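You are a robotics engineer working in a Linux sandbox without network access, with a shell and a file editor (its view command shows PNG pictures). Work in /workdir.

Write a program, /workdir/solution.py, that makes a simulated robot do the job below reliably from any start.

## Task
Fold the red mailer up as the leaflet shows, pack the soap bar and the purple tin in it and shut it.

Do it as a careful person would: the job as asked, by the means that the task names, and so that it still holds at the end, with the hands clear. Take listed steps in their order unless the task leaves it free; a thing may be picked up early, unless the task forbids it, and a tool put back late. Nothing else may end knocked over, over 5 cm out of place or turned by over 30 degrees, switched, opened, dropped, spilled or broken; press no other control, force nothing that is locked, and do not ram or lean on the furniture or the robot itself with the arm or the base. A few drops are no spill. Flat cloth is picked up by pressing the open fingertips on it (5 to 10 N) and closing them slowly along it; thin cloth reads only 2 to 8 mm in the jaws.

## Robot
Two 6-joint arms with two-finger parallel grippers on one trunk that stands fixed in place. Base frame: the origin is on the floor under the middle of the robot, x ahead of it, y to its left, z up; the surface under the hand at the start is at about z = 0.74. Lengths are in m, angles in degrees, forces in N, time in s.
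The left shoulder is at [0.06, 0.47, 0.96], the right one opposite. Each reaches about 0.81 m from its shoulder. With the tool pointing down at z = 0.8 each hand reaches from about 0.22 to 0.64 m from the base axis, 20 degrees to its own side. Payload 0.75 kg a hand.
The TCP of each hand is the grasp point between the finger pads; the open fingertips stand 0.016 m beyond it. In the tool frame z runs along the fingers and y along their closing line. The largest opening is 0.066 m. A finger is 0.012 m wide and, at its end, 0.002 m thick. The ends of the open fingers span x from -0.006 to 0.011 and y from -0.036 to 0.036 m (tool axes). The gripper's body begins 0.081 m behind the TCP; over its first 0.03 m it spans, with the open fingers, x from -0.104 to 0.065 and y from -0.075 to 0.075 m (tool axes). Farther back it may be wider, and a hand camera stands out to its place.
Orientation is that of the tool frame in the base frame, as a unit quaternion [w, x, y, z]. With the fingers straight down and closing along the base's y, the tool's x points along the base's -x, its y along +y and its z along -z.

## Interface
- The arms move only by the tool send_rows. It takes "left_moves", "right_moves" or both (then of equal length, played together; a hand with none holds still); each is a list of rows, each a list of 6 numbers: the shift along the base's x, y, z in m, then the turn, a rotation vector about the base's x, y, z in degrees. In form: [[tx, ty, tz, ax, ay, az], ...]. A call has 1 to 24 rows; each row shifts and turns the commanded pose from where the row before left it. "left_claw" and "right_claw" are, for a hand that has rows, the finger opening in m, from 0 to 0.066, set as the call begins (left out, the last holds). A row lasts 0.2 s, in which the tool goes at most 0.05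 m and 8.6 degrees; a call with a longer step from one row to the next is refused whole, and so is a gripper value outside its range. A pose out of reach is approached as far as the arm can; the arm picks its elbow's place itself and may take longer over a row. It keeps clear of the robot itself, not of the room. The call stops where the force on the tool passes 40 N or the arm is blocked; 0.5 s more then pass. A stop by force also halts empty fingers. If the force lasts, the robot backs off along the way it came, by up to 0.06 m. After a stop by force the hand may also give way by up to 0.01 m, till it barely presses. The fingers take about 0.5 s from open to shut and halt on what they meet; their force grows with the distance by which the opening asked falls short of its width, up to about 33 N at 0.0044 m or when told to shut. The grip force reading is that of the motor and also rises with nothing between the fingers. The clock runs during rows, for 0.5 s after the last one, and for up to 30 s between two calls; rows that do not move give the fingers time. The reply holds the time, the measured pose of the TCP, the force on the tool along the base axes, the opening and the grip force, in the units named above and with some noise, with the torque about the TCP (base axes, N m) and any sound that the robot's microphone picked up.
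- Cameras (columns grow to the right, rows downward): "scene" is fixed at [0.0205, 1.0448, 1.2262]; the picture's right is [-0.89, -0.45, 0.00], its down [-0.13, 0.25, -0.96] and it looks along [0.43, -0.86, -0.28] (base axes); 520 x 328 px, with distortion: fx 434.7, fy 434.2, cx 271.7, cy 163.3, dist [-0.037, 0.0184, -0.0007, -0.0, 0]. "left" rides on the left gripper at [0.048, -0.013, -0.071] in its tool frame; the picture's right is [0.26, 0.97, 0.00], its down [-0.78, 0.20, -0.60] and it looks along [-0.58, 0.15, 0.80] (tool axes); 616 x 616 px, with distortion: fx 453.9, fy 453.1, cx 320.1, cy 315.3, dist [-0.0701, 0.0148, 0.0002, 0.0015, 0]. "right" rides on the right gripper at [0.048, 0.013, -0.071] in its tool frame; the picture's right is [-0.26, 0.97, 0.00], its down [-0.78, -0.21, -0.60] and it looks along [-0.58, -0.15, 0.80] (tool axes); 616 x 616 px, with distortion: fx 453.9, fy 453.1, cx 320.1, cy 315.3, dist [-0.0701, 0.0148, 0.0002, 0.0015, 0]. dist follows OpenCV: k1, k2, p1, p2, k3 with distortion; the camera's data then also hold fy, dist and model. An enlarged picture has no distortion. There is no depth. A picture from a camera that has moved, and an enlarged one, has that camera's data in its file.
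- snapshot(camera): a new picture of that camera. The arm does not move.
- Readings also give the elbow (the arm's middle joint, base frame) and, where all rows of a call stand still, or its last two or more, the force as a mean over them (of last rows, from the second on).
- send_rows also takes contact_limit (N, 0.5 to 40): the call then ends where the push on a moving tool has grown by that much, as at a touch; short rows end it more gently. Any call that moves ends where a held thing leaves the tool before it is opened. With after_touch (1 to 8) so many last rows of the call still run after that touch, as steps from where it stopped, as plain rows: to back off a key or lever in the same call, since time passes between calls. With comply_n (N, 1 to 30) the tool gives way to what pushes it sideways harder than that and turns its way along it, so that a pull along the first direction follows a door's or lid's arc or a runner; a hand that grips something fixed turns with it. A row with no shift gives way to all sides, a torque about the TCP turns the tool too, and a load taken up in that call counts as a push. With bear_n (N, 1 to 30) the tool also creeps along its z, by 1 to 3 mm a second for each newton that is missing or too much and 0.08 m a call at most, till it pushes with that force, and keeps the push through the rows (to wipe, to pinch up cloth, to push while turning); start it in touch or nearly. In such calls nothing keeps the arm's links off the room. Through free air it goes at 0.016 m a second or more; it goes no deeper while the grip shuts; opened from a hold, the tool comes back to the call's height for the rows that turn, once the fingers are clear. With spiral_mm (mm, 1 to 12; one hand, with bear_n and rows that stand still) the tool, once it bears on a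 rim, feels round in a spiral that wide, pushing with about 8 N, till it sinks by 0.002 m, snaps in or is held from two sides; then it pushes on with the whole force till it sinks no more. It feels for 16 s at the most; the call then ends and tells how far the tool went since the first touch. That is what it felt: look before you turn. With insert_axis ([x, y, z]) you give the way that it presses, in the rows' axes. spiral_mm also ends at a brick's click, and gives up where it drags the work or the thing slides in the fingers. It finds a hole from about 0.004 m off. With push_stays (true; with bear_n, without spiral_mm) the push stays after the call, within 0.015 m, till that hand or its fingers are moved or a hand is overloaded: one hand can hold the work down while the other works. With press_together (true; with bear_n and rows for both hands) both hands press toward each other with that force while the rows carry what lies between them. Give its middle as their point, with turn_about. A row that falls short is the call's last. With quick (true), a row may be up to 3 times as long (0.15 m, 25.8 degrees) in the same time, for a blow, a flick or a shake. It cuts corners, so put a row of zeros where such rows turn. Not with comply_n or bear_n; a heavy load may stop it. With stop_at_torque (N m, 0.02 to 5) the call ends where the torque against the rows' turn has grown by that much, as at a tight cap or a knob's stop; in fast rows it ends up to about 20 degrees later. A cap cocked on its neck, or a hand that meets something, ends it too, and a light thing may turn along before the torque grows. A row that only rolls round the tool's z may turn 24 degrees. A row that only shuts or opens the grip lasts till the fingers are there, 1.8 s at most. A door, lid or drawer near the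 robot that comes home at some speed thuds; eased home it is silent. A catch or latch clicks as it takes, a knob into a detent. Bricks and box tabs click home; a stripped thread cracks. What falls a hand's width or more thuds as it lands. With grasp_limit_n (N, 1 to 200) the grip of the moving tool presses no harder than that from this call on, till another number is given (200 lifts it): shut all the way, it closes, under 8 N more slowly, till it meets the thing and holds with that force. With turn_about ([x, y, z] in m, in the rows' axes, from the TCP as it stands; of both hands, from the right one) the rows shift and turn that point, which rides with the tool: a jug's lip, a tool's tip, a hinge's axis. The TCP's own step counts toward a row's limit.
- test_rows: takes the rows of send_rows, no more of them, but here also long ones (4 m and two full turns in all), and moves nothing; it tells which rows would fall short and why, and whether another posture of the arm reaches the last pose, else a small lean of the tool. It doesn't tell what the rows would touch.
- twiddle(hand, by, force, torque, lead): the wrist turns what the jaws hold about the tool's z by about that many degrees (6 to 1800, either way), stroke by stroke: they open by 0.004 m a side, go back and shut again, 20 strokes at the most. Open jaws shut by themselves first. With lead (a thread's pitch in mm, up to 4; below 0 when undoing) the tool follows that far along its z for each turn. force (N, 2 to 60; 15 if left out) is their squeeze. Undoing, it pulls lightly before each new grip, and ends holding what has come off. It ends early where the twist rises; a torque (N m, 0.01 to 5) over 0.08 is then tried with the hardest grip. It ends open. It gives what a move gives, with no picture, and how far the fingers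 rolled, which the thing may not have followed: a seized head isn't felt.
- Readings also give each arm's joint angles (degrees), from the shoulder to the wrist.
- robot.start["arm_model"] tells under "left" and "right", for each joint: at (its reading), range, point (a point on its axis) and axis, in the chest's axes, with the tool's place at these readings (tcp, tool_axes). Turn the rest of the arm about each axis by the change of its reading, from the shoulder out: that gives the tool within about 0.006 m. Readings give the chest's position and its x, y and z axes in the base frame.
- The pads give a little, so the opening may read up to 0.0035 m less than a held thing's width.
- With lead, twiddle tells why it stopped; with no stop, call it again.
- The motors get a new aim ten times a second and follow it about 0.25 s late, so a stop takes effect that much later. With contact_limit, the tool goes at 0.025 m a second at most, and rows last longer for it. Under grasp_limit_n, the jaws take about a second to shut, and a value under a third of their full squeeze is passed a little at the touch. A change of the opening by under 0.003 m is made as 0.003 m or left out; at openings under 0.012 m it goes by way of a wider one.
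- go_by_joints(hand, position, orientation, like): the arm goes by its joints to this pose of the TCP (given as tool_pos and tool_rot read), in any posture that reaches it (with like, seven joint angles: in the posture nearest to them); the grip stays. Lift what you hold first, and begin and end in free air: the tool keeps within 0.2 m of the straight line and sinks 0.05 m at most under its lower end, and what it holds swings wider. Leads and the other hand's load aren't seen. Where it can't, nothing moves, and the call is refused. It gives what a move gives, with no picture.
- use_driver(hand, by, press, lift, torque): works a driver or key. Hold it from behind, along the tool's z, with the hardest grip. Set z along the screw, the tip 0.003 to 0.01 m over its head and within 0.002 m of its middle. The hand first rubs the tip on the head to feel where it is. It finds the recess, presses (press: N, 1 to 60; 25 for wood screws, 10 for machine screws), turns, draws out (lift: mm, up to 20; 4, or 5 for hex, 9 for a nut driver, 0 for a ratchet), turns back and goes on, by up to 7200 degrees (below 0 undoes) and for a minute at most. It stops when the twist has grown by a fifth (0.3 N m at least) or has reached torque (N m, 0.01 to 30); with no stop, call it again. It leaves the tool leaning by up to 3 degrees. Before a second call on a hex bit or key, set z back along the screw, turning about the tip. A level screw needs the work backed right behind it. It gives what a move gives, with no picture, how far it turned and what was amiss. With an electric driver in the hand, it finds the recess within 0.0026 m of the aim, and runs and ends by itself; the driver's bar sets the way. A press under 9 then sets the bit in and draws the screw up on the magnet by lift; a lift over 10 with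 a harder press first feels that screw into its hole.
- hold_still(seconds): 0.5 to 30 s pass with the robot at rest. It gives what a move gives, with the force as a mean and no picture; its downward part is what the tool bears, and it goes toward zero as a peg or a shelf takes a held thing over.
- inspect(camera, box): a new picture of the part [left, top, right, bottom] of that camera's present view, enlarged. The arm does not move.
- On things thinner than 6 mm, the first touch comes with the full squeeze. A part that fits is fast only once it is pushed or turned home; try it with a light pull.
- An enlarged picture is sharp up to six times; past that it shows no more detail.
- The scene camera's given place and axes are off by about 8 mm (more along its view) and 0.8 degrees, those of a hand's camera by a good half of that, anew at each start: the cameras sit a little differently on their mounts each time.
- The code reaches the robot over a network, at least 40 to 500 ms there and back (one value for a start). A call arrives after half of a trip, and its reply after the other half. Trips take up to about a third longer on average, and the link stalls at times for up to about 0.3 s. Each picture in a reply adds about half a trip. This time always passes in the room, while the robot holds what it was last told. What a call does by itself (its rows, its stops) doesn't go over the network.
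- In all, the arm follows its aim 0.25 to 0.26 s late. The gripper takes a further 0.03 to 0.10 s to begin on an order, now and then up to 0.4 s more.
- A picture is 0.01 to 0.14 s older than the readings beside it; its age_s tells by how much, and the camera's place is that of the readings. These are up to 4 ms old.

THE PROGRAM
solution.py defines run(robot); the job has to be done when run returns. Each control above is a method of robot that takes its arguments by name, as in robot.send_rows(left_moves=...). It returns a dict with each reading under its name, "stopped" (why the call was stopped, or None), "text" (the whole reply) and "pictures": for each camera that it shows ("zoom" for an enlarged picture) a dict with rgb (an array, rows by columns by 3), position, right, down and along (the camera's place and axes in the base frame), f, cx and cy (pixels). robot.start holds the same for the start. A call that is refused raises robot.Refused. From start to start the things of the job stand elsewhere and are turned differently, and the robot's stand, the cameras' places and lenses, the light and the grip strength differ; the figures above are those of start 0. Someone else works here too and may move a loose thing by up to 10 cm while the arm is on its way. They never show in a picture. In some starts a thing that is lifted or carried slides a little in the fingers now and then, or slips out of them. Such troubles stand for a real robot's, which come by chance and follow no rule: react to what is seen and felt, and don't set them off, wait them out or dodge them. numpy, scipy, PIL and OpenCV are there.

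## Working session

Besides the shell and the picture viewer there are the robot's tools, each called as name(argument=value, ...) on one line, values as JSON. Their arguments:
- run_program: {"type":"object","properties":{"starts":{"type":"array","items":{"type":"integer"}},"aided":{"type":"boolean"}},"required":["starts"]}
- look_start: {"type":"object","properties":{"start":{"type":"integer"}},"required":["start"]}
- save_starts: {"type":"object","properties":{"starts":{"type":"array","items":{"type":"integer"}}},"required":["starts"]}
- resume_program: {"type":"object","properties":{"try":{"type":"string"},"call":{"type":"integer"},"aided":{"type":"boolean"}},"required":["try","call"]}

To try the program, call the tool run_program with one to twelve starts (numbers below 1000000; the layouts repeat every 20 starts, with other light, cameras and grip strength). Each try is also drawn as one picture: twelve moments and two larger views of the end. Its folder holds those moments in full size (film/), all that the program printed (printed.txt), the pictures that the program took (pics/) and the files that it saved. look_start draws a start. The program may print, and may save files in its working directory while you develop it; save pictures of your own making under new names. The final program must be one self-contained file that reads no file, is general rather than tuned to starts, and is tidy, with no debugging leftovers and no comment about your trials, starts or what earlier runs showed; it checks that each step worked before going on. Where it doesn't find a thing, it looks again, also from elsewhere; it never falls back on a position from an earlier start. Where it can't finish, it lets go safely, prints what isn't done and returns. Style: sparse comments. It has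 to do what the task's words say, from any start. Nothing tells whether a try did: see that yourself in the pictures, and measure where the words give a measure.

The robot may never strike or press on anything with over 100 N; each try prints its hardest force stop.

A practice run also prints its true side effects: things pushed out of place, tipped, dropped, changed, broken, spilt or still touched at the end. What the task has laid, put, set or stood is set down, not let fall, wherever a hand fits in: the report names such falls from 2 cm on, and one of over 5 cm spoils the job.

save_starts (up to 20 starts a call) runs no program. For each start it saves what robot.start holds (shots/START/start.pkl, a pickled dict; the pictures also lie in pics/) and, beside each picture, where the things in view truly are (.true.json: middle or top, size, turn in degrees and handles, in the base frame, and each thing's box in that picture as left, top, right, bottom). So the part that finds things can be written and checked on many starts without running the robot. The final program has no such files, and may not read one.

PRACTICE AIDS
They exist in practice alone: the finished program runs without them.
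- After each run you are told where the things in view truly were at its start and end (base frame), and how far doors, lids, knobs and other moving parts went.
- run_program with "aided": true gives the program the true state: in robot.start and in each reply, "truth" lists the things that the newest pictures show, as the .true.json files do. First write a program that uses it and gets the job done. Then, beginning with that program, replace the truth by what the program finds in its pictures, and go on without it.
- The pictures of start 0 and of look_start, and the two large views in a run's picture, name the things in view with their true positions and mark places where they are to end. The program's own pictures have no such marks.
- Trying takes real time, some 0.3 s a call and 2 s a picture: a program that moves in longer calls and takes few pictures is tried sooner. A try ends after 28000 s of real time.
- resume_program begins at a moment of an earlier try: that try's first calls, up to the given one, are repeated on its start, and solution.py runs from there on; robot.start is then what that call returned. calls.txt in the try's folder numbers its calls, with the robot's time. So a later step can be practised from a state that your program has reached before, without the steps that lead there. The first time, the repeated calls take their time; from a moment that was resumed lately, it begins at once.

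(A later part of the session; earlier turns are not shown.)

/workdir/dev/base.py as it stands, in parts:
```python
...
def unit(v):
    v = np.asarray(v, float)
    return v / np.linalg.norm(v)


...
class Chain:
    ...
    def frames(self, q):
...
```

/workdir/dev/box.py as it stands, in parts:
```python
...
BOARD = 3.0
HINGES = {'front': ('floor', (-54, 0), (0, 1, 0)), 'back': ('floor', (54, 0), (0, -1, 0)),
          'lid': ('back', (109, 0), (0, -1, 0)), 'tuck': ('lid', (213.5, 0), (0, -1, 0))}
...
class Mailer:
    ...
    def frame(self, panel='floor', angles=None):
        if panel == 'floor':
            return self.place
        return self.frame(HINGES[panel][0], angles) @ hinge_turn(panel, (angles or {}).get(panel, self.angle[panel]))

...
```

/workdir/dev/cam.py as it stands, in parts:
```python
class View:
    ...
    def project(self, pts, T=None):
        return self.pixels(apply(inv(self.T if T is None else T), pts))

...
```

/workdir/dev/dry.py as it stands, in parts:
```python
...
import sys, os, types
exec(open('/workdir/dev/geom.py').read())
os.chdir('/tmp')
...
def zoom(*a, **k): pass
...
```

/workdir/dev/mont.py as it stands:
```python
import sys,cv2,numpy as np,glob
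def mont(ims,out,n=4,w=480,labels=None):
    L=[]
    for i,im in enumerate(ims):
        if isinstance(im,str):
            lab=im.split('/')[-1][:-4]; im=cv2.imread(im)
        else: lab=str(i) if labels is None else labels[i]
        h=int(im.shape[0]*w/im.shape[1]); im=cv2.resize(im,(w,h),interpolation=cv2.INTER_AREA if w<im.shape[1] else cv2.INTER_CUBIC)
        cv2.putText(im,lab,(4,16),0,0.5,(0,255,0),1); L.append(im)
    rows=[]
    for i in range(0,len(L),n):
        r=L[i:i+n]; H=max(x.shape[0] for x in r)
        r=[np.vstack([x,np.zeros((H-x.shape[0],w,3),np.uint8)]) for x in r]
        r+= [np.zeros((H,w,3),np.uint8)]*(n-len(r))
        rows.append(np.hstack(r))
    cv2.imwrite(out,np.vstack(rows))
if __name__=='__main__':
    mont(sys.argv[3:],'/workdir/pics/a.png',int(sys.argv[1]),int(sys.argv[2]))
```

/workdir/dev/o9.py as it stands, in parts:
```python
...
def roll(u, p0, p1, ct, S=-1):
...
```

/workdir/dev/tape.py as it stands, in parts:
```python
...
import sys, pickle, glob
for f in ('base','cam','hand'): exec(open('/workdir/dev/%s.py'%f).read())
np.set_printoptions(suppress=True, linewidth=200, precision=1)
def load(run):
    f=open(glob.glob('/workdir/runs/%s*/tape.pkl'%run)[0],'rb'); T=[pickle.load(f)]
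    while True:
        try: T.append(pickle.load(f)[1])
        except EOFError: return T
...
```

run_program(starts=[0,2,7,8,18,29], aided=true)

```text
start 0: the program ran to its end; ended at 41 s after 38 calls; force stops 0; side effects: none; picture: runs/050_start0/film.png
truly, at the start (base frame, m): red mailer middle [0.385, -0.067, 0.741], turned -121.0 degrees; soap bar middle [0.564, 0.173, 0.749], turned 92.0 degrees; red mailer inside top [0.388, -0.069, 0.743], turned -121.0 degrees; purple tin middle [0.601, -0.363, 0.749], turned 20.0 degrees; red mailer right lid wing middle [0.473, -0.235, 0.741], turned to 0.0 degrees (shut 90.0, open 0.0); red mailer right back ear middle [0.397, -0.202, 0.741], turned to 0.0 degrees (shut 90.0, open 0.0); red mailer right inner wall middle [0.293, -0.218, 0.741], turned to 0.0 degrees (shut 90.0, open 0.0); red mailer right wall top middle [0.308, -0.192, 0.741], turned to 0.0 degrees (shut 90.0, open 0.0); pink salt slab middle [0.42, -0.486, 0.753], turned -94.0 degrees; red mailer lid middle [0.523, -0.152, 0.741], turned to -0.0 degrees (shut 90.0, open 0.0); red mailer right outer wall middle [0.324, -0.166, 0.741], turned to -0.0 degrees (shut 90.0, open 0.0); red salt slab middle [0.515, -0.486, 0.753], turned -86.0 degrees; red mailer tuck flap middle [0.588, -0.191, 0.741], turned to -0.0 degrees (shut 90.0, open 0.0); red mailer back wall middle [0.455, -0.11, 0.741], turned to -0.0 degrees (shut 90.0, open 0.0); orange salt slab middle [0.33, -0.484, 0.753], turned -94.0 degrees; white salt slab middle [0.605, -0.488, 0.753], turned -86.0 degrees
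truly, at the end (base frame, m): red mailer middle [0.385, -0.067, 0.741], turned -121.0 degrees; soap bar middle [0.564, 0.173, 0.749], turned 92.0 degrees; red mailer inside top [0.388, -0.069, 0.743], turned -121.0 degrees; purple tin middle [0.601, -0.363, 0.749], turned 20.0 degrees; red mailer right inner wall middle [0.293, -0.218, 0.741], turned to 0.0 degrees (shut 90.0, open 0.0); red mailer right wall top middle [0.308, -0.192, 0.741], turned to 0.0 degrees (shut 90.0, open 0.0); red mailer right back ear middle [0.397, -0.202, 0.741], turned to 0.0 degrees (shut 90.0, open 0.0); red mailer right outer wall middle [0.324, -0.166, 0.741], turned to -0.0 degrees (shut 90.0, open 0.0); red mailer right lid wing middle [0.473, -0.235, 0.741], turned to 0.0 degrees (shut 90.0, open 0.0); red mailer right front ear middle [0.26, -0.118, 0.741], turned to -0.0 degrees (shut 90.0, open 0.0); red mailer back wall middle [0.455, -0.11, 0.741], turned to -0.0 degrees (shut 90.0, open 0.0); red mailer left front ear middle [0.373, 0.067, 0.741], turned to -0.0 degrees (shut 90.0, open 0.0); red mailer lid middle [0.523, -0.152, 0.741], turned to -0.0 degrees (shut 90.0, open 0.0); orange salt slab middle [0.33, -0.484, 0.753], turned -94.0 degrees; red mailer left inner wall middle [0.478, 0.084, 0.741], turned to 0.0 degrees (shut 90.0, open 0.0); pink salt slab middle [0.42, -0.486, 0.753], turned -94.0 degrees
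truly, parts that move: red mailer right lid wing turns from 90 (shut) to 0 (open) degrees: 0 at the start, 0 to 0 on the way, 0 at the end; red mailer right back ear turns from 90 (shut) to 0 (open) degrees: 0 at the start, 0 to 0 on the way, 0 at the end; red mailer right inner wall turns from 90 (shut) to 0 (open) degrees: 0 at the start, 0 to 0 on the way, 0 at the end; red mailer right wall top turns from 90 (shut) to 0 (open) degrees: 0 at the start, 0 to 0 on the way, 0 at the end; red mailer lid turns from 90 (shut) to 0 (open) degrees: -0 at the start, -0 to -0 on the way, -0 at the end; red mailer right outer wall turns from 90 (shut) to 0 (open) degrees: -0 at the start, -0 to -0 on the way, -0 at the end; red mailer tuck flap turns from 90 (shut) to 0 (open) degrees: -0 at the start, -0 to -0 on the way, -0 at the end; red mailer back wall turns from 90 (shut) to 0 (open) degrees: -0 at the start, -0 to -0 on the way, -0 at the end

start 2: the program ran to its end; ended at 38 s after 38 calls; force stops 0; side effects: none; picture: runs/050_start2/film.png
truly, at the start (base frame, m): red mailer middle [0.362, -0.052, 0.741], turned -157.0 degrees; soap bar middle [0.376, 0.127, 0.749], turned -100.0 degrees; red mailer inside top [0.364, -0.056, 0.743], turned -157.0 degrees; purple tin middle [0.483, -0.405, 0.749], turned -154.0 degrees; red mailer right lid wing middle [0.336, -0.24, 0.741], turned to 0.0 degrees (shut 90.0, open 0.0); red mailer lid middle [0.425, -0.201, 0.741], turned to -0.0 degrees (shut 90.0, open 0.0); red mailer right back ear middle [0.294, -0.169, 0.741], turned to 0.0 degrees (shut 90.0, open 0.0); red mailer back wall middle [0.394, -0.128, 0.741], turned to -0.0 degrees (shut 90.0, open 0.0); red mailer front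 wall middle [0.331, 0.022, 0.741], turned to 0.0 degrees (shut 90.0, open 0.0); red mailer tuck flap middle [0.455, -0.271, 0.741], turned to -0.0 degrees (shut 90.0, open 0.0); red mailer left front ear middle [0.431, 0.064, 0.741], turned to -0.0 degrees (shut 90.0, open 0.0); red mailer right outer wall middle [0.255, -0.098, 0.741], turned to -0.0 degrees (shut 90.0, open 0.0); red mailer right wall top middle [0.227, -0.11, 0.741], turned to 0.0 degrees (shut 90.0, open 0.0); red mailer left lid wing middle [0.515, -0.164, 0.741], turned to 0.0 degrees (shut 90.0, open 0.0); red mailer right inner wall middle [0.199, -0.122, 0.741], turned to 0.0 degrees (shut 90.0, open 0.0); red mailer left outer wall middle [0.469, -0.007, 0.741], turned to -0.0 degrees (shut 90.0, open 0.0)
truly, at the end (base frame, m): red mailer middle [0.362, -0.052, 0.741], turned -157.0 degrees; soap bar middle [0.376, 0.127, 0.749], turned -100.0 degrees; red mailer inside top [0.364, -0.056, 0.743], turned -157.0 degrees; purple tin middle [0.483, -0.405, 0.749], turned -154.0 degrees; red mailer right lid wing middle [0.336, -0.24, 0.741], turned to 0.0 degrees (shut 90.0, open 0.0); red mailer right back ear middle [0.294, -0.169, 0.741], turned to 0.0 degrees (shut 90.0, open 0.0); red mailer lid middle [0.425, -0.201, 0.741], turned to -0.0 degrees (shut 90.0, open 0.0); red mailer tuck flap middle [0.455, -0.271, 0.741], turned to -0.0 degrees (shut 90.0, open 0.0); red mailer back wall middle [0.394, -0.128, 0.741], turned to -0.0 degrees (shut 90.0, open 0.0); red mailer right outer wall middle [0.255, -0.098, 0.741], turned to -0.0 degrees (shut 90.0, open 0.0); red mailer right wall top middle [0.227, -0.11, 0.741], turned to 0.0 degrees (shut 90.0, open 0.0); red mailer right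 inner wall middle [0.199, -0.122, 0.741], turned to 0.0 degrees (shut 90.0, open 0.0); red mailer left lid wing middle [0.515, -0.164, 0.741], turned to 0.0 degrees (shut 90.0, open 0.0); red mailer left front ear middle [0.431, 0.064, 0.741], turned to -0.0 degrees (shut 90.0, open 0.0); red mailer left back ear middle [0.493, -0.084, 0.741], turned to 0.0 degrees (shut 90.0, open 0.0); red mailer front wall middle [0.331, 0.022, 0.741], turned to 0.0 degrees (shut 90.0, open 0.0)
truly, parts that move: red mailer right lid wing turns from 90 (shut) to 0 (open) degrees: 0 at the start, 0 to 0 on the way, 0 at the end; red mailer lid turns from 90 (shut) to 0 (open) degrees: -0 at the start, -0 to -0 on the way, -0 at the end; red mailer right back ear turns from 90 (shut) to 0 (open) degrees: 0 at the start, 0 to 0 on the way, 0 at the end; red mailer back wall turns from 90 (shut) to 0 (open) degrees: -0 at the start, -0 to -0 on the way, -0 at the end; red mailer front wall turns from 90 (shut) to 0 (open) degrees: 0 at the start, 0 to 0 on the way, 0 at the end; red mailer tuck flap turns from 90 (shut) to 0 (open) degrees: -0 at the start, -0 to -0 on the way, -0 at the end; red mailer left front ear turns from 90 (shut) to 0 (open) degrees: -0 at the start, -0 to -0 on the way, -0 at the end; red mailer right outer wall turns from 90 (shut) to 0 (open) degrees: -0 at the start, -0 to -0 on the way, -0 at the end

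start 7: the program ran to its end; ended at 39 s after 38 calls; force stops 0; side effects: none; picture: runs/050_start7/film.png
truly, at the start (base frame, m): red mailer middle [0.359, 0.054, 0.741], turned -85.0 degrees; soap bar middle [0.621, 0.291, 0.749], turned -164.0 degrees; red mailer inside top [0.363, 0.055, 0.743], turned -85.0 degrees; purple tin middle [0.501, -0.124, 0.749], turned -51.0 degrees; red mailer right wall top middle [0.371, -0.092, 0.741], turned to 0.0 degrees (shut 90.0, open 0.0); red mailer right inner wall middle [0.374, -0.122, 0.741], turned to 0.0 degrees (shut 90.0, open 0.0); red mailer right outer wall middle [0.369, -0.061, 0.741], turned to -0.0 degrees (shut 90.0, open 0.0); red mailer right front ear middle [0.288, -0.061, 0.741], turned to -0.0 degrees (shut 90.0, open 0.0); red mailer right back ear middle [0.448, -0.047, 0.741], turned to 0.0 degrees (shut 90.0, open 0.0); red mailer front wall middle [0.278, 0.047, 0.741], turned to 0.0 degrees (shut 90.0, open 0.0); red mailer back wall middle [0.44, 0.061, 0.741], turned to -0.0 degrees (shut 90.0, open 0.0); red mailer right lid wing middle [0.529, -0.029, 0.741], turned to 0.0 degrees (shut 90.0, open 0.0); orange salt slab middle [0.33, -0.334, 0.753], turned -94.0 degrees; pink salt slab middle [0.42, -0.336, 0.753], turned -94.0 degrees; red mailer lid middle [0.52, 0.068, 0.741], turned to -0.0 degrees (shut 90.0, open 0.0); red mailer left front ear middle [0.27, 0.156, 0.741], turned to -0.0 degrees (shut 90.0, open 0.0)
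truly, at the end (base frame, m): red mailer middle [0.359, 0.054, 0.741], turned -85.0 degrees; soap bar middle [0.621, 0.291, 0.749], turned -164.0 degrees; red mailer inside top [0.363, 0.055, 0.743], turned -85.0 degrees; purple tin middle [0.501, -0.124, 0.749], turned -51.0 degrees; orange salt slab middle [0.33, -0.334, 0.753], turned -94.0 degrees; red mailer left inner wall middle [0.344, 0.231, 0.741], turned to 0.0 degrees (shut 90.0, open 0.0); red mailer left wall top middle [0.347, 0.201, 0.741], turned to 0.0 degrees (shut 90.0, open 0.0); pink salt slab middle [0.42, -0.336, 0.753], turned -94.0 degrees; red mailer left outer wall middle [0.349, 0.17, 0.741], turned to -0.0 degrees (shut 90.0, open 0.0); red mailer left front ear middle [0.27, 0.156, 0.741], turned to -0.0 degrees (shut 90.0, open 0.0); red mailer left back ear middle [0.43, 0.169, 0.741], turned to 0.0 degrees (shut 90.0, open 0.0); red mailer right inner wall middle [0.374, -0.122, 0.741], turned to 0.0 degrees (shut 90.0, open 0.0); salt peak middle [0.32, -0.454, 0.768], turned -90.0 degrees; red mailer right wall top middle [0.371, -0.092, 0.741], turned to 0.0 degrees (shut 90.0, open 0.0); red salt slab middle [0.515, -0.336, 0.753], turned -86.0 degrees; red mailer left lid wing middle [0.513, 0.164, 0.741], turned to 0.0 degrees (shut 90.0, open 0.0)
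truly, parts that move: red mailer right wall top turns from 90 (shut) to 0 (open) degrees: 0 at the start, 0 to 0 on the way, 0 at the end; red mailer right inner wall turns from 90 (shut) to 0 (open) degrees: 0 at the start, 0 to 0 on the way, 0 at the end; red mailer right outer wall turns from 90 (shut) to 0 (open) degrees: -0 at the start, -0 to -0 on the way, -0 at the end; red mailer right front ear turns from 90 (shut) to 0 (open) degrees: -0 at the start, -0 to -0 on the way, -0 at the end; red mailer right back ear turns from 90 (shut) to 0 (open) degrees: 0 at the start, 0 to 0 on the way, 0 at the end; red mailer front wall turns from 90 (shut) to 0 (open) degrees: 0 at the start, 0 to 0 on the way, 0 at the end; red mailer back wall turns from 90 (shut) to 0 (open) degrees: -0 at the start, -0 to -0 on the way, -0 at the end; red mailer right lid wing turns from 90 (shut) to 0 (open) degrees: 0 at the start, 0 to 0 on the way, 0 at the end

start 8: the program ran to its end; ended at 44 s after 38 calls; force stops 0; side effects: none; picture: runs/050_start8/film.png
truly, at the start (base frame, m): red mailer middle [0.391, 0.03, 0.741], turned -13.0 degrees; soap bar middle [0.584, 0.214, 0.749], turned -113.0 degrees; red mailer inside top [0.391, 0.034, 0.743], turned -13.0 degrees; purple tin middle [0.572, -0.252, 0.749], turned 140.0 degrees; red mailer left back ear middle [0.302, 0.132, 0.741], turned to 0.0 degrees (shut 90.0, open 0.0); red mailer back wall middle [0.409, 0.109, 0.741], turned to -0.0 degrees (shut 90.0, open 0.0); red mailer left outer wall middle [0.277, 0.055, 0.741], turned to -0.0 degrees (shut 90.0, open 0.0); red mailer left lid wing middle [0.332, 0.209, 0.741], turned to 0.0 degrees (shut 90.0, open 0.0); red mailer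 lid middle [0.426, 0.187, 0.741], turned to -0.0 degrees (shut 90.0, open 0.0); frosted glass tube middle [0.32, -0.64, 0.799], turned -90.0 degrees; red mailer left front ear middle [0.267, -0.024, 0.741], turned to -0.0 degrees (shut 90.0, open 0.0); red mailer front wall middle [0.373, -0.049, 0.741], turned to 0.0 degrees (shut 90.0, open 0.0); red mailer tuck flap middle [0.443, 0.262, 0.741], turned to -0.0 degrees (shut 90.0, open 0.0); red mailer right back ear middle [0.514, 0.084, 0.741], turned to 0.0 degrees (shut 90.0, open 0.0); red mailer right lid wing middle [0.521, 0.167, 0.741], turned to 0.0 degrees (shut 90.0, open 0.0); bulb block middle [0.32, -0.71, 0.751], turned -90.0 degrees
truly, at the end (base frame, m): red mailer middle [0.391, 0.03, 0.741], turned -13.0 degrees; soap bar middle [0.584, 0.214, 0.749], turned -113.0 degrees; red mailer inside top [0.391, 0.034, 0.743], turned -13.0 degrees; purple tin middle [0.572, -0.252, 0.749], turned 140.0 degrees; red mailer left lid wing middle [0.332, 0.209, 0.741], turned to 0.0 degrees (shut 90.0, open 0.0); red mailer tuck flap middle [0.443, 0.262, 0.741], turned to -0.0 degrees (shut 90.0, open 0.0); red mailer lid middle [0.426, 0.187, 0.741], turned to -0.0 degrees (shut 90.0, open 0.0); red mailer left back ear middle [0.302, 0.132, 0.741], turned to 0.0 degrees (shut 90.0, open 0.0); orange salt slab middle [0.33, -0.434, 0.753], turned -94.0 degrees; red mailer back wall middle [0.409, 0.109, 0.741], turned to -0.0 degrees (shut 90.0, open 0.0); pink salt slab middle [0.42, -0.436, 0.753], turned -94.0 degrees; red mailer right lid wing middle [0.521, 0.167, 0.741], turned to 0.0 degrees (shut 90.0, open 0.0); red mailer left outer wall middle [0.277, 0.055, 0.741], turned to -0.0 degrees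 (shut 90.0, open 0.0); red mailer front wall middle [0.373, -0.049, 0.741], turned to 0.0 degrees (shut 90.0, open 0.0); red mailer left wall top middle [0.247, 0.062, 0.741], turned to -0.0 degrees (shut 90.0, open 0.0); red mailer left inner wall middle [0.218, 0.069, 0.741], turned to -0.0 degrees (shut 90.0, open 0.0)
truly, parts that move: red mailer left back ear turns from 90 (shut) to 0 (open) degrees: 0 at the start, 0 to 0 on the way, 0 at the end; red mailer back wall turns from 90 (shut) to 0 (open) degrees: -0 at the start, -0 to -0 on the way, -0 at the end; red mailer left outer wall turns from 90 (shut) to 0 (open) degrees: -0 at the start, -0 to -0 on the way, -0 at the end; red mailer left lid wing turns from 90 (shut) to 0 (open) degrees: 0 at the start, 0 to 0 on the way, 0 at the end; red mailer lid turns from 90 (shut) to 0 (open) degrees: -0 at the start, -0 to -0 on the way, -0 at the end; red mailer left front ear turns from 90 (shut) to 0 (open) degrees: -0 at the start, -0 to -0 on the way, -0 at the end; red mailer front wall turns from 90 (shut) to 0 (open) degrees: 0 at the start, 0 to 0 on the way, 0 at the end; red mailer tuck flap turns from 90 (shut) to 0 (open) degrees: -0 at the start, -0 to -0 on the way, -0 at the end

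start 18: the program ran to its end; ended at 43 s after 38 calls; force stops 0; side effects: none; picture: runs/050_start18/film.png
truly, at the start (base frame, m): red mailer middle [0.416, 0.046, 0.741], turned 145.0 degrees; soap bar middle [0.582, 0.265, 0.749], turned -155.0 degrees; red mailer inside top [0.413, 0.043, 0.743], turned 145.0 degrees; purple tin middle [0.538, -0.18, 0.749], turned -173.0 degrees; red mailer lid middle [0.324, -0.087, 0.741], turned to -0.0 degrees (shut 90.0, open 0.0); red mailer back wall middle [0.369, -0.021, 0.741], turned to -0.0 degrees (shut 90.0, open 0.0); red mailer left lid wing middle [0.403, -0.142, 0.741], turned to 0.0 degrees (shut 90.0, open 0.0); red mailer tuck flap middle [0.281, -0.149, 0.741], turned to -0.0 degrees (shut 90.0, open 0.0); red mailer left back ear middle [0.459, -0.081, 0.741], turned to 0.0 degrees (shut 90.0, open 0.0); red mailer right lid wing middle [0.244, -0.032, 0.741], turned to 0.0 degrees (shut 90.0, open 0.0); red mailer right back ear middle [0.281, 0.042, 0.741], turned to 0.0 degrees (shut 90.0, open 0.0); red mailer right front ear middle [0.372, 0.174, 0.741], turned to -0.0 degrees (shut 90.0, open 0.0); red mailer left outer wall middle [0.511, -0.02, 0.741], turned to -0.0 degrees (shut 90.0, open 0.0); red mailer left wall top middle [0.537, -0.037, 0.741], turned to 0.0 degrees (shut 90.0, open 0.0); red mailer right outer wall middle [0.32, 0.112, 0.741], turned to -0.0 degrees (shut 90.0, open 0.0); red mailer right wall top middle [0.295, 0.13, 0.741], turned to 0.0 degrees (shut 90.0, open 0.0)
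truly, at the end (base frame, m): red mailer middle [0.416, 0.046, 0.741], turned 145.0 degrees; soap bar middle [0.582, 0.265, 0.749], turned -155.0 degrees; red mailer inside top [0.413, 0.043, 0.743], turned 145.0 degrees; purple tin middle [0.538, -0.18, 0.749], turned -173.0 degrees; orange salt slab middle [0.33, -0.334, 0.753], turned -94.0 degrees; pink salt slab middle [0.42, -0.336, 0.753], turned -94.0 degrees; red mailer right front ear middle [0.372, 0.174, 0.741], turned to -0.0 degrees (shut 90.0, open 0.0); red mailer tuck flap middle [0.281, -0.149, 0.741], turned to -0.0 degrees (shut 90.0, open 0.0); red mailer left lid wing middle [0.403, -0.142, 0.741], turned to 0.0 degrees (shut 90.0, open 0.0); red mailer right inner wall middle [0.27, 0.147, 0.741], turned to 0.0 degrees (shut 90.0, open 0.0); red mailer right wall top middle [0.295, 0.13, 0.741], turned to 0.0 degrees (shut 90.0, open 0.0); red mailer right outer wall middle [0.32, 0.112, 0.741], turned to -0.0 degrees (shut 90.0, open 0.0); salt peak middle [0.32, -0.454, 0.768], turned -90.0 degrees; red mailer lid middle [0.324, -0.087, 0.741], turned to -0.0 degrees (shut 90.0, open 0.0); red salt slab middle [0.515, -0.336, 0.753], turned -86.0 degrees; red mailer front wall middle [0.462, 0.113, 0.741], turned to 0.0 degrees (shut 90.0, open 0.0)
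truly, parts that move: red mailer lid turns from 90 (shut) to 0 (open) degrees: -0 at the start, -0 to -0 on the way, -0 at the end; red mailer back wall turns from 90 (shut) to 0 (open) degrees: -0 at the start, -0 to -0 on the way, -0 at the end; red mailer left lid wing turns from 90 (shut) to 0 (open) degrees: 0 at the start, 0 to 0 on the way, 0 at the end; red mailer tuck flap turns from 90 (shut) to 0 (open) degrees: -0 at the start, -0 to -0 on the way, -0 at the end; red mailer left back ear turns from 90 (shut) to 0 (open) degrees: 0 at the start, 0 to 0 on the way, 0 at the end; red mailer right lid wing turns from 90 (shut) to 0 (open) degrees: 0 at the start, 0 to 0 on the way, 0 at the end; red mailer right back ear turns from 90 (shut) to 0 (open) degrees: 0 at the start, 0 to 0 on the way, 0 at the end; red mailer right front ear turns from 90 (shut) to 0 (open) degrees: -0 at the start, -0 to -0 on the way, -0 at the end

start 29: the program ran to its end; ended at 52 s after 38 calls; force stops 0; side effects: none; picture: runs/050_start29/film.png
truly, at the start (base frame, m): red mailer middle [0.305, -0.104, 0.741], turned -104.0 degrees; soap bar middle [0.49, 0.1, 0.749], turned 6.0 degrees; red mailer inside top [0.309, -0.105, 0.743], turned -104.0 degrees; purple tin middle [0.442, -0.364, 0.749], turned -94.0 degrees; red mailer left front ear middle [0.253, 0.02, 0.741], turned to -0.0 degrees (shut 90.0, open 0.0); red mailer left outer wall middle [0.333, 0.009, 0.741], turned to -0.0 degrees (shut 90.0, open 0.0); red mailer left wall top middle [0.34, 0.038, 0.741], turned to 0.0 degrees (shut 90.0, open 0.0); red mailer left inner wall middle [0.347, 0.068, 0.741], turned to 0.0 degrees (shut 90.0, open 0.0); red mailer front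 wall middle [0.226, -0.085, 0.741], turned to 0.0 degrees (shut 90.0, open 0.0); red mailer left back ear middle [0.409, -0.018, 0.741], turned to 0.0 degrees (shut 90.0, open 0.0); red mailer right back ear middle [0.357, -0.229, 0.741], turned to 0.0 degrees (shut 90.0, open 0.0); red mailer right wall top middle [0.27, -0.247, 0.741], turned to 0.0 degrees (shut 90.0, open 0.0); red mailer right outer wall middle [0.277, -0.217, 0.741], turned to -0.0 degrees (shut 90.0, open 0.0); red mailer right inner wall middle [0.263, -0.276, 0.741], turned to 0.0 degrees (shut 90.0, open 0.0); red mailer back wall middle [0.384, -0.124, 0.741], turned to -0.0 degrees (shut 90.0, open 0.0); red mailer right lid wing middle [0.439, -0.237, 0.741], turned to 0.0 degrees (shut 90.0, open 0.0)
truly, at the end (base frame, m): red mailer middle [0.305, -0.104, 0.741], turned -104.0 degrees; soap bar middle [0.49, 0.1, 0.749], turned 6.0 degrees; red mailer inside top [0.309, -0.105, 0.743], turned -104.0 degrees; purple tin middle [0.442, -0.364, 0.749], turned -94.0 degrees; red mailer right back ear middle [0.357, -0.229, 0.741], turned to 0.0 degrees (shut 90.0, open 0.0); red mailer right wall top middle [0.27, -0.247, 0.741], turned to 0.0 degrees (shut 90.0, open 0.0); red mailer right outer wall middle [0.277, -0.217, 0.741], turned to -0.0 degrees (shut 90.0, open 0.0); red mailer right inner wall middle [0.263, -0.276, 0.741], turned to 0.0 degrees (shut 90.0, open 0.0); red mailer right lid wing middle [0.439, -0.237, 0.741], turned to 0.0 degrees (shut 90.0, open 0.0); red mailer back wall middle [0.384, -0.124, 0.741], turned to -0.0 degrees (shut 90.0, open 0.0); red mailer right front ear middle [0.201, -0.19, 0.741], turned to -0.0 degrees (shut 90.0, open 0.0); red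 mailer lid middle [0.462, -0.143, 0.741], turned to -0.0 degrees (shut 90.0, open 0.0); red mailer left inner wall middle [0.347, 0.068, 0.741], turned to 0.0 degrees (shut 90.0, open 0.0); red mailer front wall middle [0.226, -0.085, 0.741], turned to 0.0 degrees (shut 90.0, open 0.0); red mailer left wall top middle [0.34, 0.038, 0.741], turned to 0.0 degrees (shut 90.0, open 0.0); red mailer tuck flap middle [0.536, -0.161, 0.741], turned to -0.0 degrees (shut 90.0, open 0.0)
truly, parts that move: red mailer left front ear turns from 90 (shut) to 0 (open) degrees: -0 at the start, -0 to -0 on the way, -0 at the end; red mailer left outer wall turns from 90 (shut) to 0 (open) degrees: -0 at the start, -0 to -0 on the way, -0 at the end; red mailer left wall top turns from 90 (shut) to 0 (open) degrees: 0 at the start, 0 to 0 on the way, 0 at the end; red mailer left inner wall turns from 90 (shut) to 0 (open) degrees: 0 at the start, 0 to 0 on the way, 0 at the end; red mailer front wall turns from 90 (shut) to 0 (open) degrees: 0 at the start, 0 to 0 on the way, 0 at the end; red mailer left back ear turns from 90 (shut) to 0 (open) degrees: 0 at the start, 0 to 0 on the way, 0 at the end; red mailer right back ear turns from 90 (shut) to 0 (open) degrees: 0 at the start, 0 to 0 on the way, 0 at the end; red mailer right wall top turns from 90 (shut) to 0 (open) degrees: 0 at the start, 0 to 0 on the way, 0 at the end
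```

```bash
cd /workdir
python3 dev/mont.py 6 320 $(ls runs/050_start7/pics/*left.png | tail -12) $(ls runs/050_start7/pics/*right.png | tail -12)
```

```text
(no output)
```

View /workdir/pics/a.png

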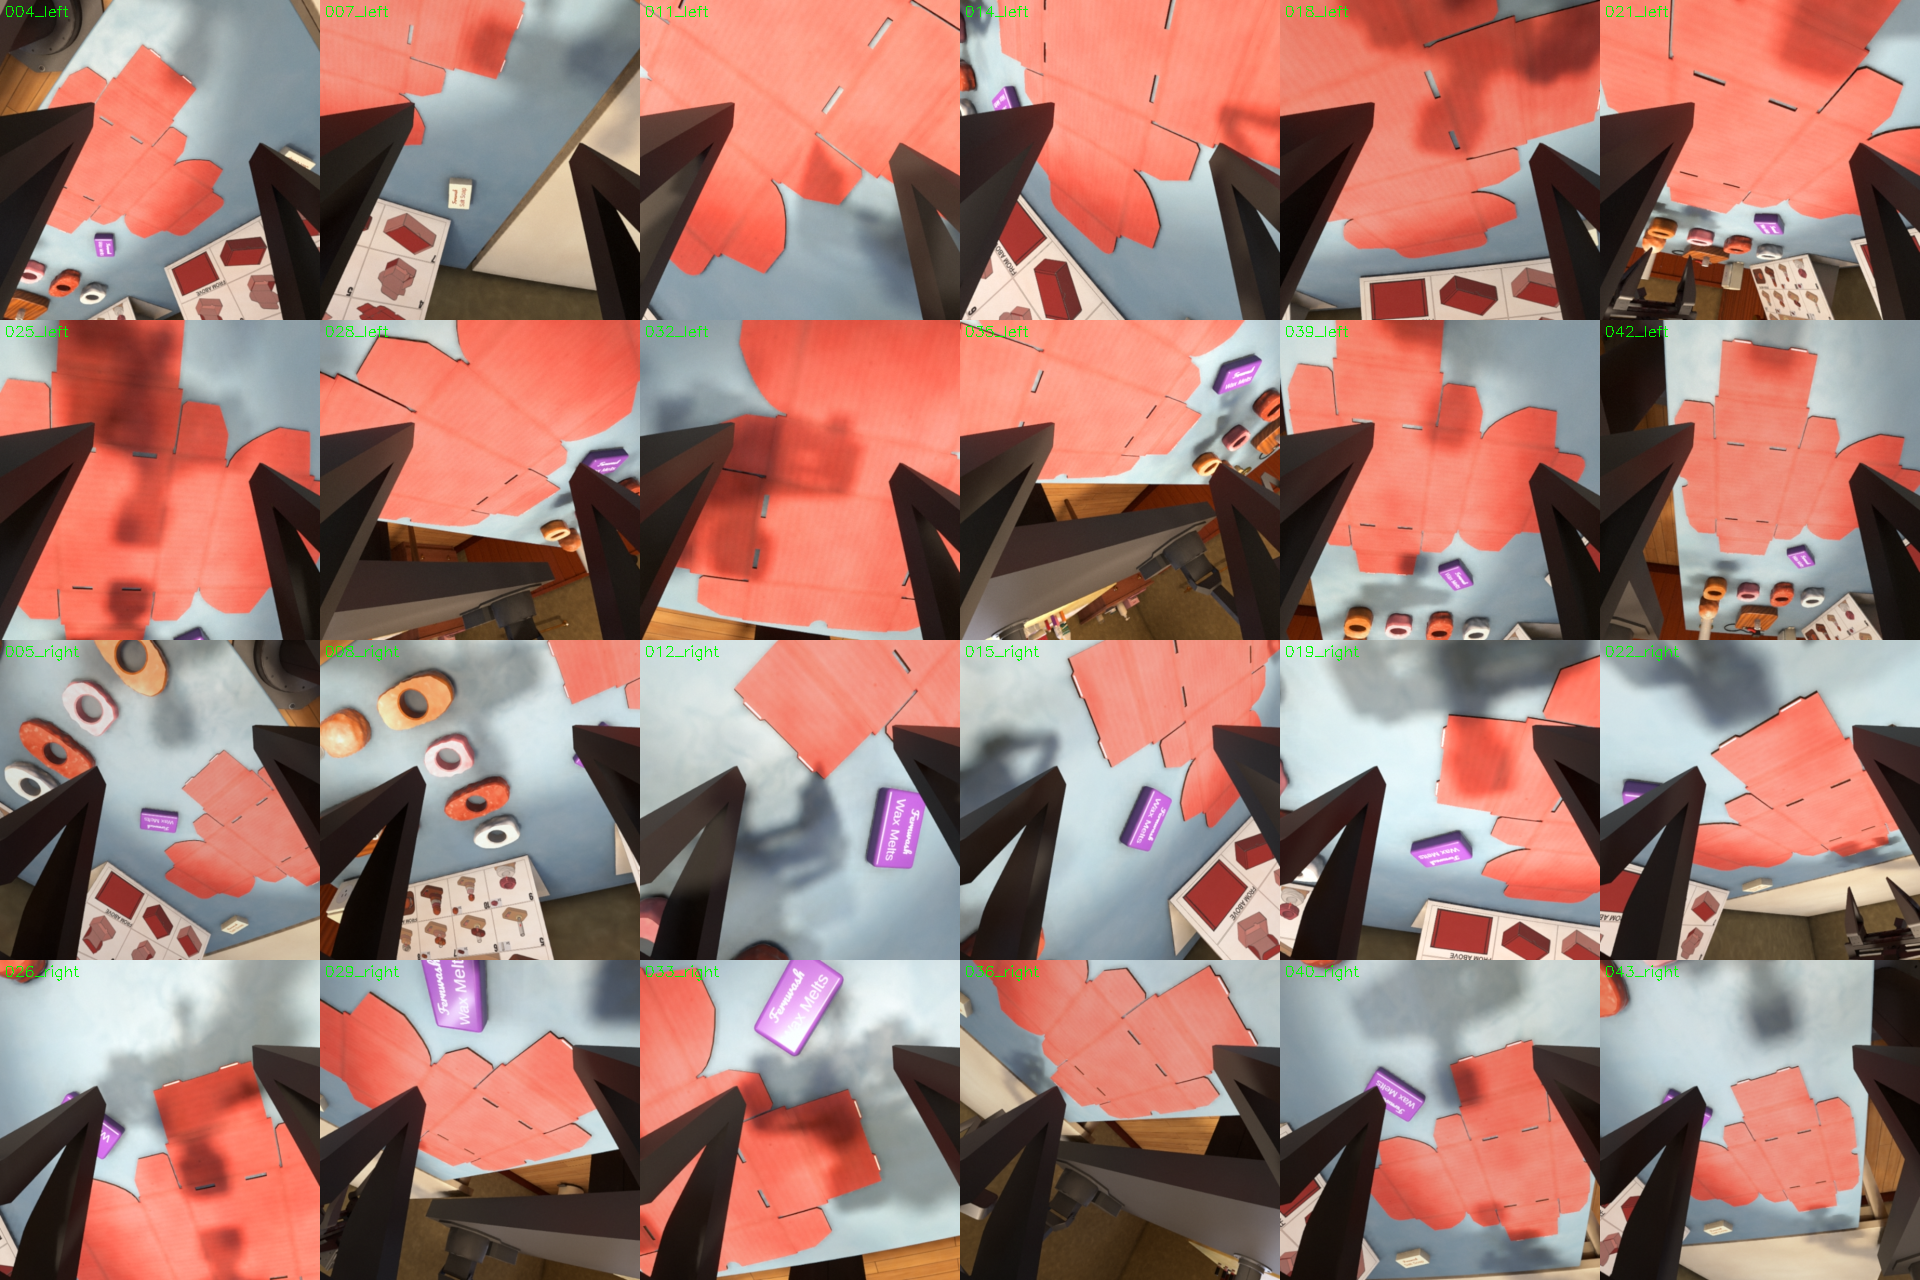

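```bash
cd /workdir; ls runs/049_start1/pics | grep zoom | grep png | tr '\n' ' '; ls runs/041_start1/pics | grep zoom | grep png | tr '\n' ' '; python3 - <<'EOF'
import glob,sys
sys.path.insert(0,'dev'); from mont import mont
a=sorted(glob.glob('runs/049_start1/pics/*zoom.png')); b=sorted(glob.glob('runs/041_start1/pics/*zoom.png'))
import cv2; print(cv2.imread(a[0]).shape)
mont([b[len(b)//3],b[len(b)*2//3],a[2],a[-1]],'pics/a.png',2,900)
EOF
```

```text
858_zoom.png 863_zoom.png 868_zoom.png 879_zoom.png 890_zoom.png 897_zoom.png 902_zoom.png 905_zoom.png 908_zoom.png 911_zoom.png 914_zoom.png 917_zoom.png 920_zoom.png 923_zoom.png 926_zoom.png 932_zoom.png 937_zoom.png 941_zoom.png 194_zoom.png 207_zoom.png 220_zoom.png 244_zoom.png 251_zoom.png 267_zoom.png 274_zoom.png 299_zoom.png 306_zoom.png 323_zoom.png 330_zoom.png 350_zoom.png 360_zoom.png 364_zoom.png 371_zoom.png 401_zoom.png 414_zoom.png 417_zoom.png 426_zoom.png 434_zoom.png 438_zoom.png 443_zoom.png 448_zoom.png 453_zoom.png 463_zoom.png 468_zoom.png 480_zoom.png 483_zoom.png 486_zoom.png 489_zoom.png 519_zoom.png 532_zoom.png 535_zoom.png 544_zoom.png 552_zoom.png 556_zoom.png 561_zoom.png 566_zoom.png 572_zoom.png 582_zoom.png 587_zoom.png 599_zoom.png 602_zoom.png 605_zoom.png 608_zoom.png 610_zoom.png 614_zoom.png (327, 520, 3)
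```

View /workdir/pics/a.png

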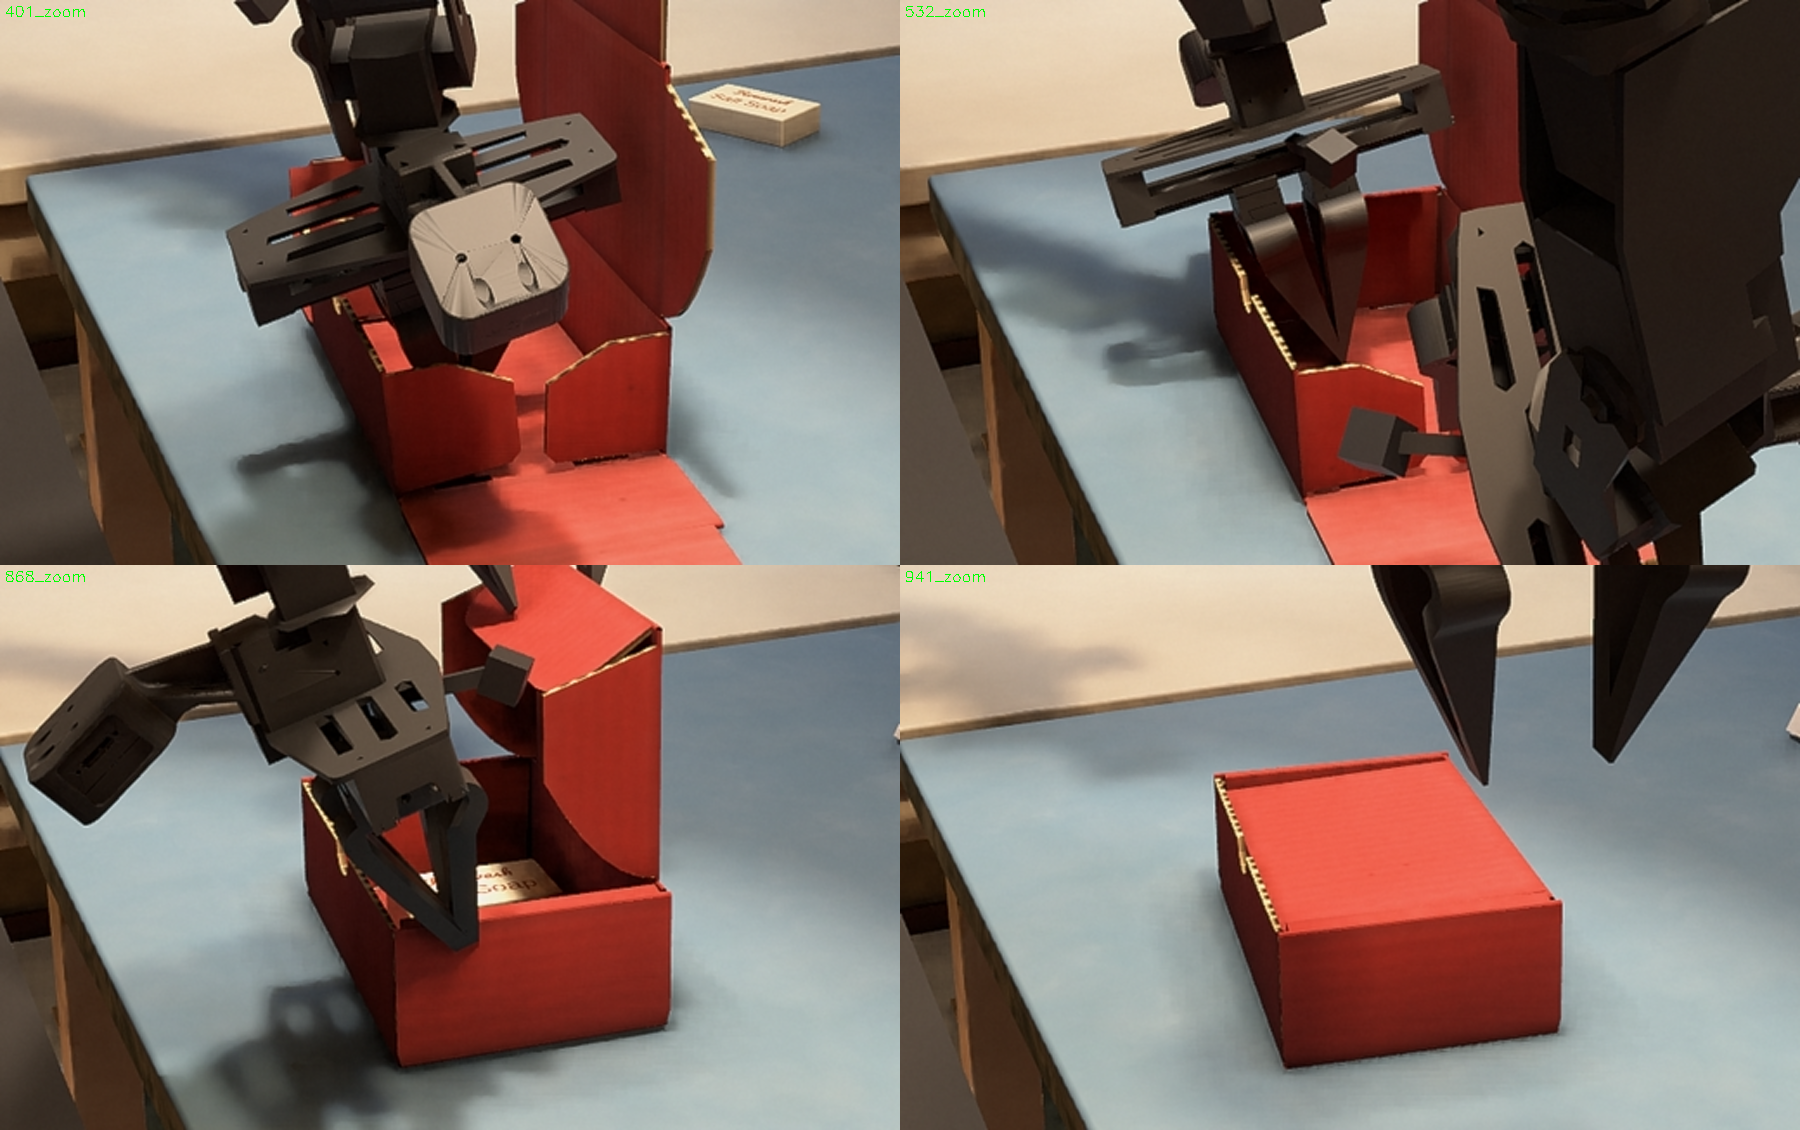

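```bash
cd /workdir; cat > dev/shape.py <<'EOF'


def both_halves(half):
    return half + [(u, -v) for u, v in half[::-1]]


OUTLINES = {'floor': both_halves([(-54, 88.3), (54, 88.3)]), 'front': both_halves([(-108.5, 84.8), (-54, 84.8)]),
            'back': both_halves([(54, 84.8), (109, 84.8)]), 'lid': both_halves([(109, 76.9), (213.5, 76.9)]),
            'tuck': both_halves([(213.5, 71.5), (241, 71.5), (251, 69), (258, 62), (261, 52)])}
for _name, _outline in {'front ear': [(-106.8, 84.8), (-105, 110), (-91, 135), (-60, 135), (-56, 131), (-56, 84.8)],
                        'back ear': [(106.8, 84.8), (105, 110), (91, 135), (60, 135), (56, 131), (56, 84.8)],
                        'outer': [(-54.3, 88.3), (-54.3, 143.4), (54.3, 143.4), (54.3, 88.3)],
                        'top': [(-50.5, 143.4), (-50.3, 150), (50.3, 150), (50.5, 143.4)],
                        'inner': [(-50.3, 150), (-48, 202.5), (48, 202.5), (50.3, 150)],
                        'wing': [(111, 76.9), (114, 88), (122, 100), (137, 112), (154, 122), (190, 122), (205, 76.9)]}.items():
    OUTLINES['left ' + _name], OUTLINES['right ' + _name] = _outline, [(u, -v) for u, v in _outline]
SLOTS = [[(a * u, b * v) for u, v in ((17, 79.2), (39.5, 79.2), (39.5, 83.8), (17, 83.8))] for a in (1, -1) for b in (1, -1)]
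PANELS = list(OUTLINES)


def sides_of(outline):
    """Ends and outward normal of each side of a convex outline."""
    corners = np.array(outline, float)
    for a, b in zip(corners, np.roll(corners, -1, 0)):
        out = unit((b[1] - a[1], a[0] - b[0]))
        yield a, b, out * np.sign(out @ (a - corners.mean(0)))


def creased(panel, a, b):
    lines = [(np.array(p), axis) for name, (parent, p, axis) in HINGES.items() if panel in (name, parent)]
    return any(abs((e - p) @ (axis[1], axis[0])) + abs((a - b) @ (axis[1], axis[0])) < 0.1 for p, axis in lines for e in (a,))


class Shape:
    """The mailer's panels as slabs, with points along the rims of their red faces."""

    def __init__(self):
        self.planes = np.tile([0.0, 0, 1, -1], (len(PANELS), 12, 1))
        self.red = np.ones((len(PANELS), 12), bool)
        rim, inside = [], []
        for k, name in enumerate(PANELS):
            self.planes[k, :2] = (0, 0, 1, -BOARD / 1000), (0, 0, -1, 0)
            edges = list(sides_of(OUTLINES[name]))
            for i, (a, b, out) in enumerate(edges):
                self.planes[k, 2 + i] = (*out, 0, -(out @ a) / 1000)
                self.red[k, 2 + i] = creased(name, a, b)
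            slots = [(a, b, -out) for slot in SLOTS for a, b, out in sides_of(slot)] if name == 'floor' else []
            for i, (a, b, out) in enumerate(edges + slots):
                n = max(1, int(np.linalg.norm(b - a) / 5))
                for p in a + (b - a) * ((np.arange(n) + 0.5) / n)[:, None]:
                    if not (p[0] < -108 and abs(p[1]) < 12 or abs(p[1]) > 202 and 17 < abs(p[0]) < 40):
                        rim += [(k, *p, w, *out, i >= len(edges)) for w in ((BOARD,) if i >= len(edges) else (0, BOARD))]
            grid = np.stack(np.meshgrid(np.arange(-100, 260, 16.0), np.arange(-192, 200, 16.0)), -1).reshape(-1, 2)
            inside += [(k, *p, BOARD / 2) for p in grid if all((p - a) @ out < 0 for a, _, out in edges)]
        rim, inside = np.array(rim), np.array(inside)
        self.panel, self.point, self.slot = rim[:, 0].astype(int), rim[:, 1:4] / 1000, rim[:, 6] > 0
        self.out = np.c_[rim[:, 4:6], np.zeros(len(rim))]
        self.inside = inside[:, 0].astype(int), inside[:, 1:] / 1000
        self.corners = [np.c_[OUTLINES[name], np.full(len(OUTLINES[name]), BOARD / 2)] / 1000 for name in PANELS]

    def cast(self, frames, eye, rays):
        """For each ray: how far it gets, and whether it meets a red face."""
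        far, red = np.full(len(rays), np.inf), np.zeros(len(rays), bool)
        for T, planes, colour in zip(frames, self.planes, self.red):
            normals = planes[:, :3] @ T[:3, :3].T
            slope = rays @ normals.T
            t = -(normals @ (eye - T[:3, 3]) + planes[:, 3]) / np.where(slope == 0, 1e-9, slope)
            enter = np.where(slope < 0, t, -np.inf)
            side, near = enter.argmax(1), enter.max(1)
            hit = (near > 0) & (near < np.where(slope < 0, np.inf, t).min(1)) & (near < far)
            far[hit], red[hit] = near[hit], colour[side[hit]]
        return far, red


def placed(frames, panel, points):
    return np.einsum('nij,nj->ni', frames[panel, :3, :3], points) + frames[panel, :3, 3]


SHAPE = Shape()


class Picture(View):
    """A view with its colours sorted: how red each pixel is, and how surely it is or is not the mailer."""

    def __init__(self, pic):
        super().__init__(pic)
        r, g, b = np.moveaxis(cv2.GaussianBlur(self.rgb.astype(np.float32), (0, 0), 0.7), -1, 0)
        self.redness = np.clip(np.minimum(r - 2 * g + b, r - b), 0, None)
        self.is_red = (self.redness > 22) & (self.redness > 0.09 * (r + g + b))
        clear = (b > r * 1.02) & (b > 45) | (r + g + b > 360)
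        self.vote = np.where(self.is_red, 1, np.where(clear, -1, -0.25)).astype(np.float32)
        robot = cv2.morphologyEx((~self.is_red & ~clear).astype(np.uint8), cv2.MORPH_OPEN, np.ones((11, 11)))
        self.dim = robot.astype(np.float32)

    def sample(self, img, px):
        px = px.astype(np.float32)
        return cv2.remap(img, px.reshape(len(px), -1, 2), None, cv2.INTER_LINEAR).reshape(px.shape[:-1])

    def rims(self, frames, only=None):
        """Rim points where red should end in this picture, their pixels and the way out of the red."""
        S, eye = SHAPE, self.T[:3, 3]
        ids = np.arange(len(S.panel)) if only is None else np.flatnonzero(only)
        p = placed(frames, S.panel[ids], S.point[ids])
        px = self.project(p)
        size = np.array(self.rgb.shape[1::-1])
        seen = (px > 4).all(1) & (px < size - 5).all(1) & ((p - eye) @ self.T[:3, 2] > 0.04)
        ids, p, px = ids[seen], p[seen], px[seen]
        axes = frames[S.panel[ids], :3, :3]
        out = np.einsum('nij,nj->ni', axes, S.out[ids])
        run, ray = np.cross(axes[:, :, 2], out), p - eye
        far = np.linalg.norm(ray, axis=1)
        across = np.cross(run, ray)
        across *= (np.where((across * out).sum(1) < 0, -1, 1) / np.linalg.norm(across, axis=1))[:, None]
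        nudge = across * (far * 1.3 / self.K[0, 0])[:, None]
        depth, red = S.cast(frames, eye, np.vstack([ray - nudge, ray + nudge]))
        n = len(ids)
        keep = red[:n] & (np.abs(depth[:n] - 1) * far < 0.008) & (~red[n:] | S.slot[ids])
        ids, p, px = ids[keep], p[keep], px[keep]
        along = self.project(p + run[keep] * 0.001) - px
        way = along[:, ::-1] * (1, -1) / np.linalg.norm(along, axis=1)[:, None]
        return ids, px, way * np.sign(((self.project(p + nudge[keep]) - px) * way).sum(1))[:, None]

    def edges(self, px, way, reach):
        """Along each way, the nearest clear end of the red: how far off it is, and whether there is one."""
        steps = np.arange(-reach - 3, reach + 3.1, 0.5)
        line = px[:, None] + way[:, None] * steps[:, None]
        f = self.sample(self.redness, line)
        inner, outer, drop = f[:, :-12], np.minimum(f[:, 12:], f[:, 9:-3]), f[:, 4:-8] - f[:, 8:-4]
        good = (inner > 25) & (outer < 0.5 * inner) & (drop > 0.2 * inner) & (self.sample(self.is_red.astype(np.float32), line)[:, :-12] > 0.5)
        size = np.array(self.rgb.shape[1::-1])
        good &= ((line > 0) & (line < size - 1)).all(-1)[:, 12:]
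        good[:, 1:-1] &= (drop[:, 1:-1] >= drop[:, :-2]) & (drop[:, 1:-1] >= drop[:, 2:])
        good[:, [0, -1]] = False
        k = np.where(good, np.abs(steps[6:-6]), 1e3).argmin(1).clip(1, drop.shape[1] - 2)
        i = np.arange(len(k))
        a, b, c = drop[i, k - 1], drop[i, k], drop[i, k + 1]
        off = steps[6:-6][k] + 0.25 * np.clip((a - c) / np.minimum(a - 2 * b + c, -1e-6), -1, 1)
        return off, good[i, k]
EOF
cat > dev/v0.py <<'EOF'
import sys, pickle, time, glob
sys.path.insert(0,'/workdir/dev'); from mont import mont
for f in 'base cam hand box shape'.split(): exec(open('/workdir/dev/%s.py' % f).read())
class _R: n=0
REC=_R()
import os; _d=os.getcwd(); os.chdir('/tmp'); exec(open('/workdir/dev/dbg.py').read()); os.chdir(_d)
def frames_of(box): return np.array([box.frame(n) for n in PANELS])
def overlay(pic, frames, reach=3, z=1):
    im = cv2.resize(np.ascontiguousarray(pic.rgb[..., ::-1]), None, fx=z, fy=z, interpolation=cv2.INTER_CUBIC)
    ids, px, way = pic.rims(frames)
    if len(ids):
        off, ok = pic.edges(px, way, reach)
        for p, w, o, k in zip(px, way, off, ok):
            cv2.circle(im, tuple(np.round(((p + .5) * z - .5) * 16).astype(int)), 16, (0, 255, 0) if k else (255, 0, 255), -1, shift=4)
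    return im
EOF
cat > dev/v1.py <<'EOF'
exec(open('/workdir/dev/v0.py').read())
ims=[]
for st in (0,2,8,29):
    start, out = pickle.load(open('runs/050_start%d/views.pkl'%st,'rb'))
    for r in (out[0],out[1],out[-1]):
        p=Picture(r['pic']); v=np.clip(p.vote*127+128,0,255).astype(np.uint8)
        ims.append(np.hstack([p.rgb[...,::-1],np.dstack([v,v,v])]))
mont(ims,'pics/a.png',3,640)
EOF
python3 dev/v1.py
```

```text
(no output)
```

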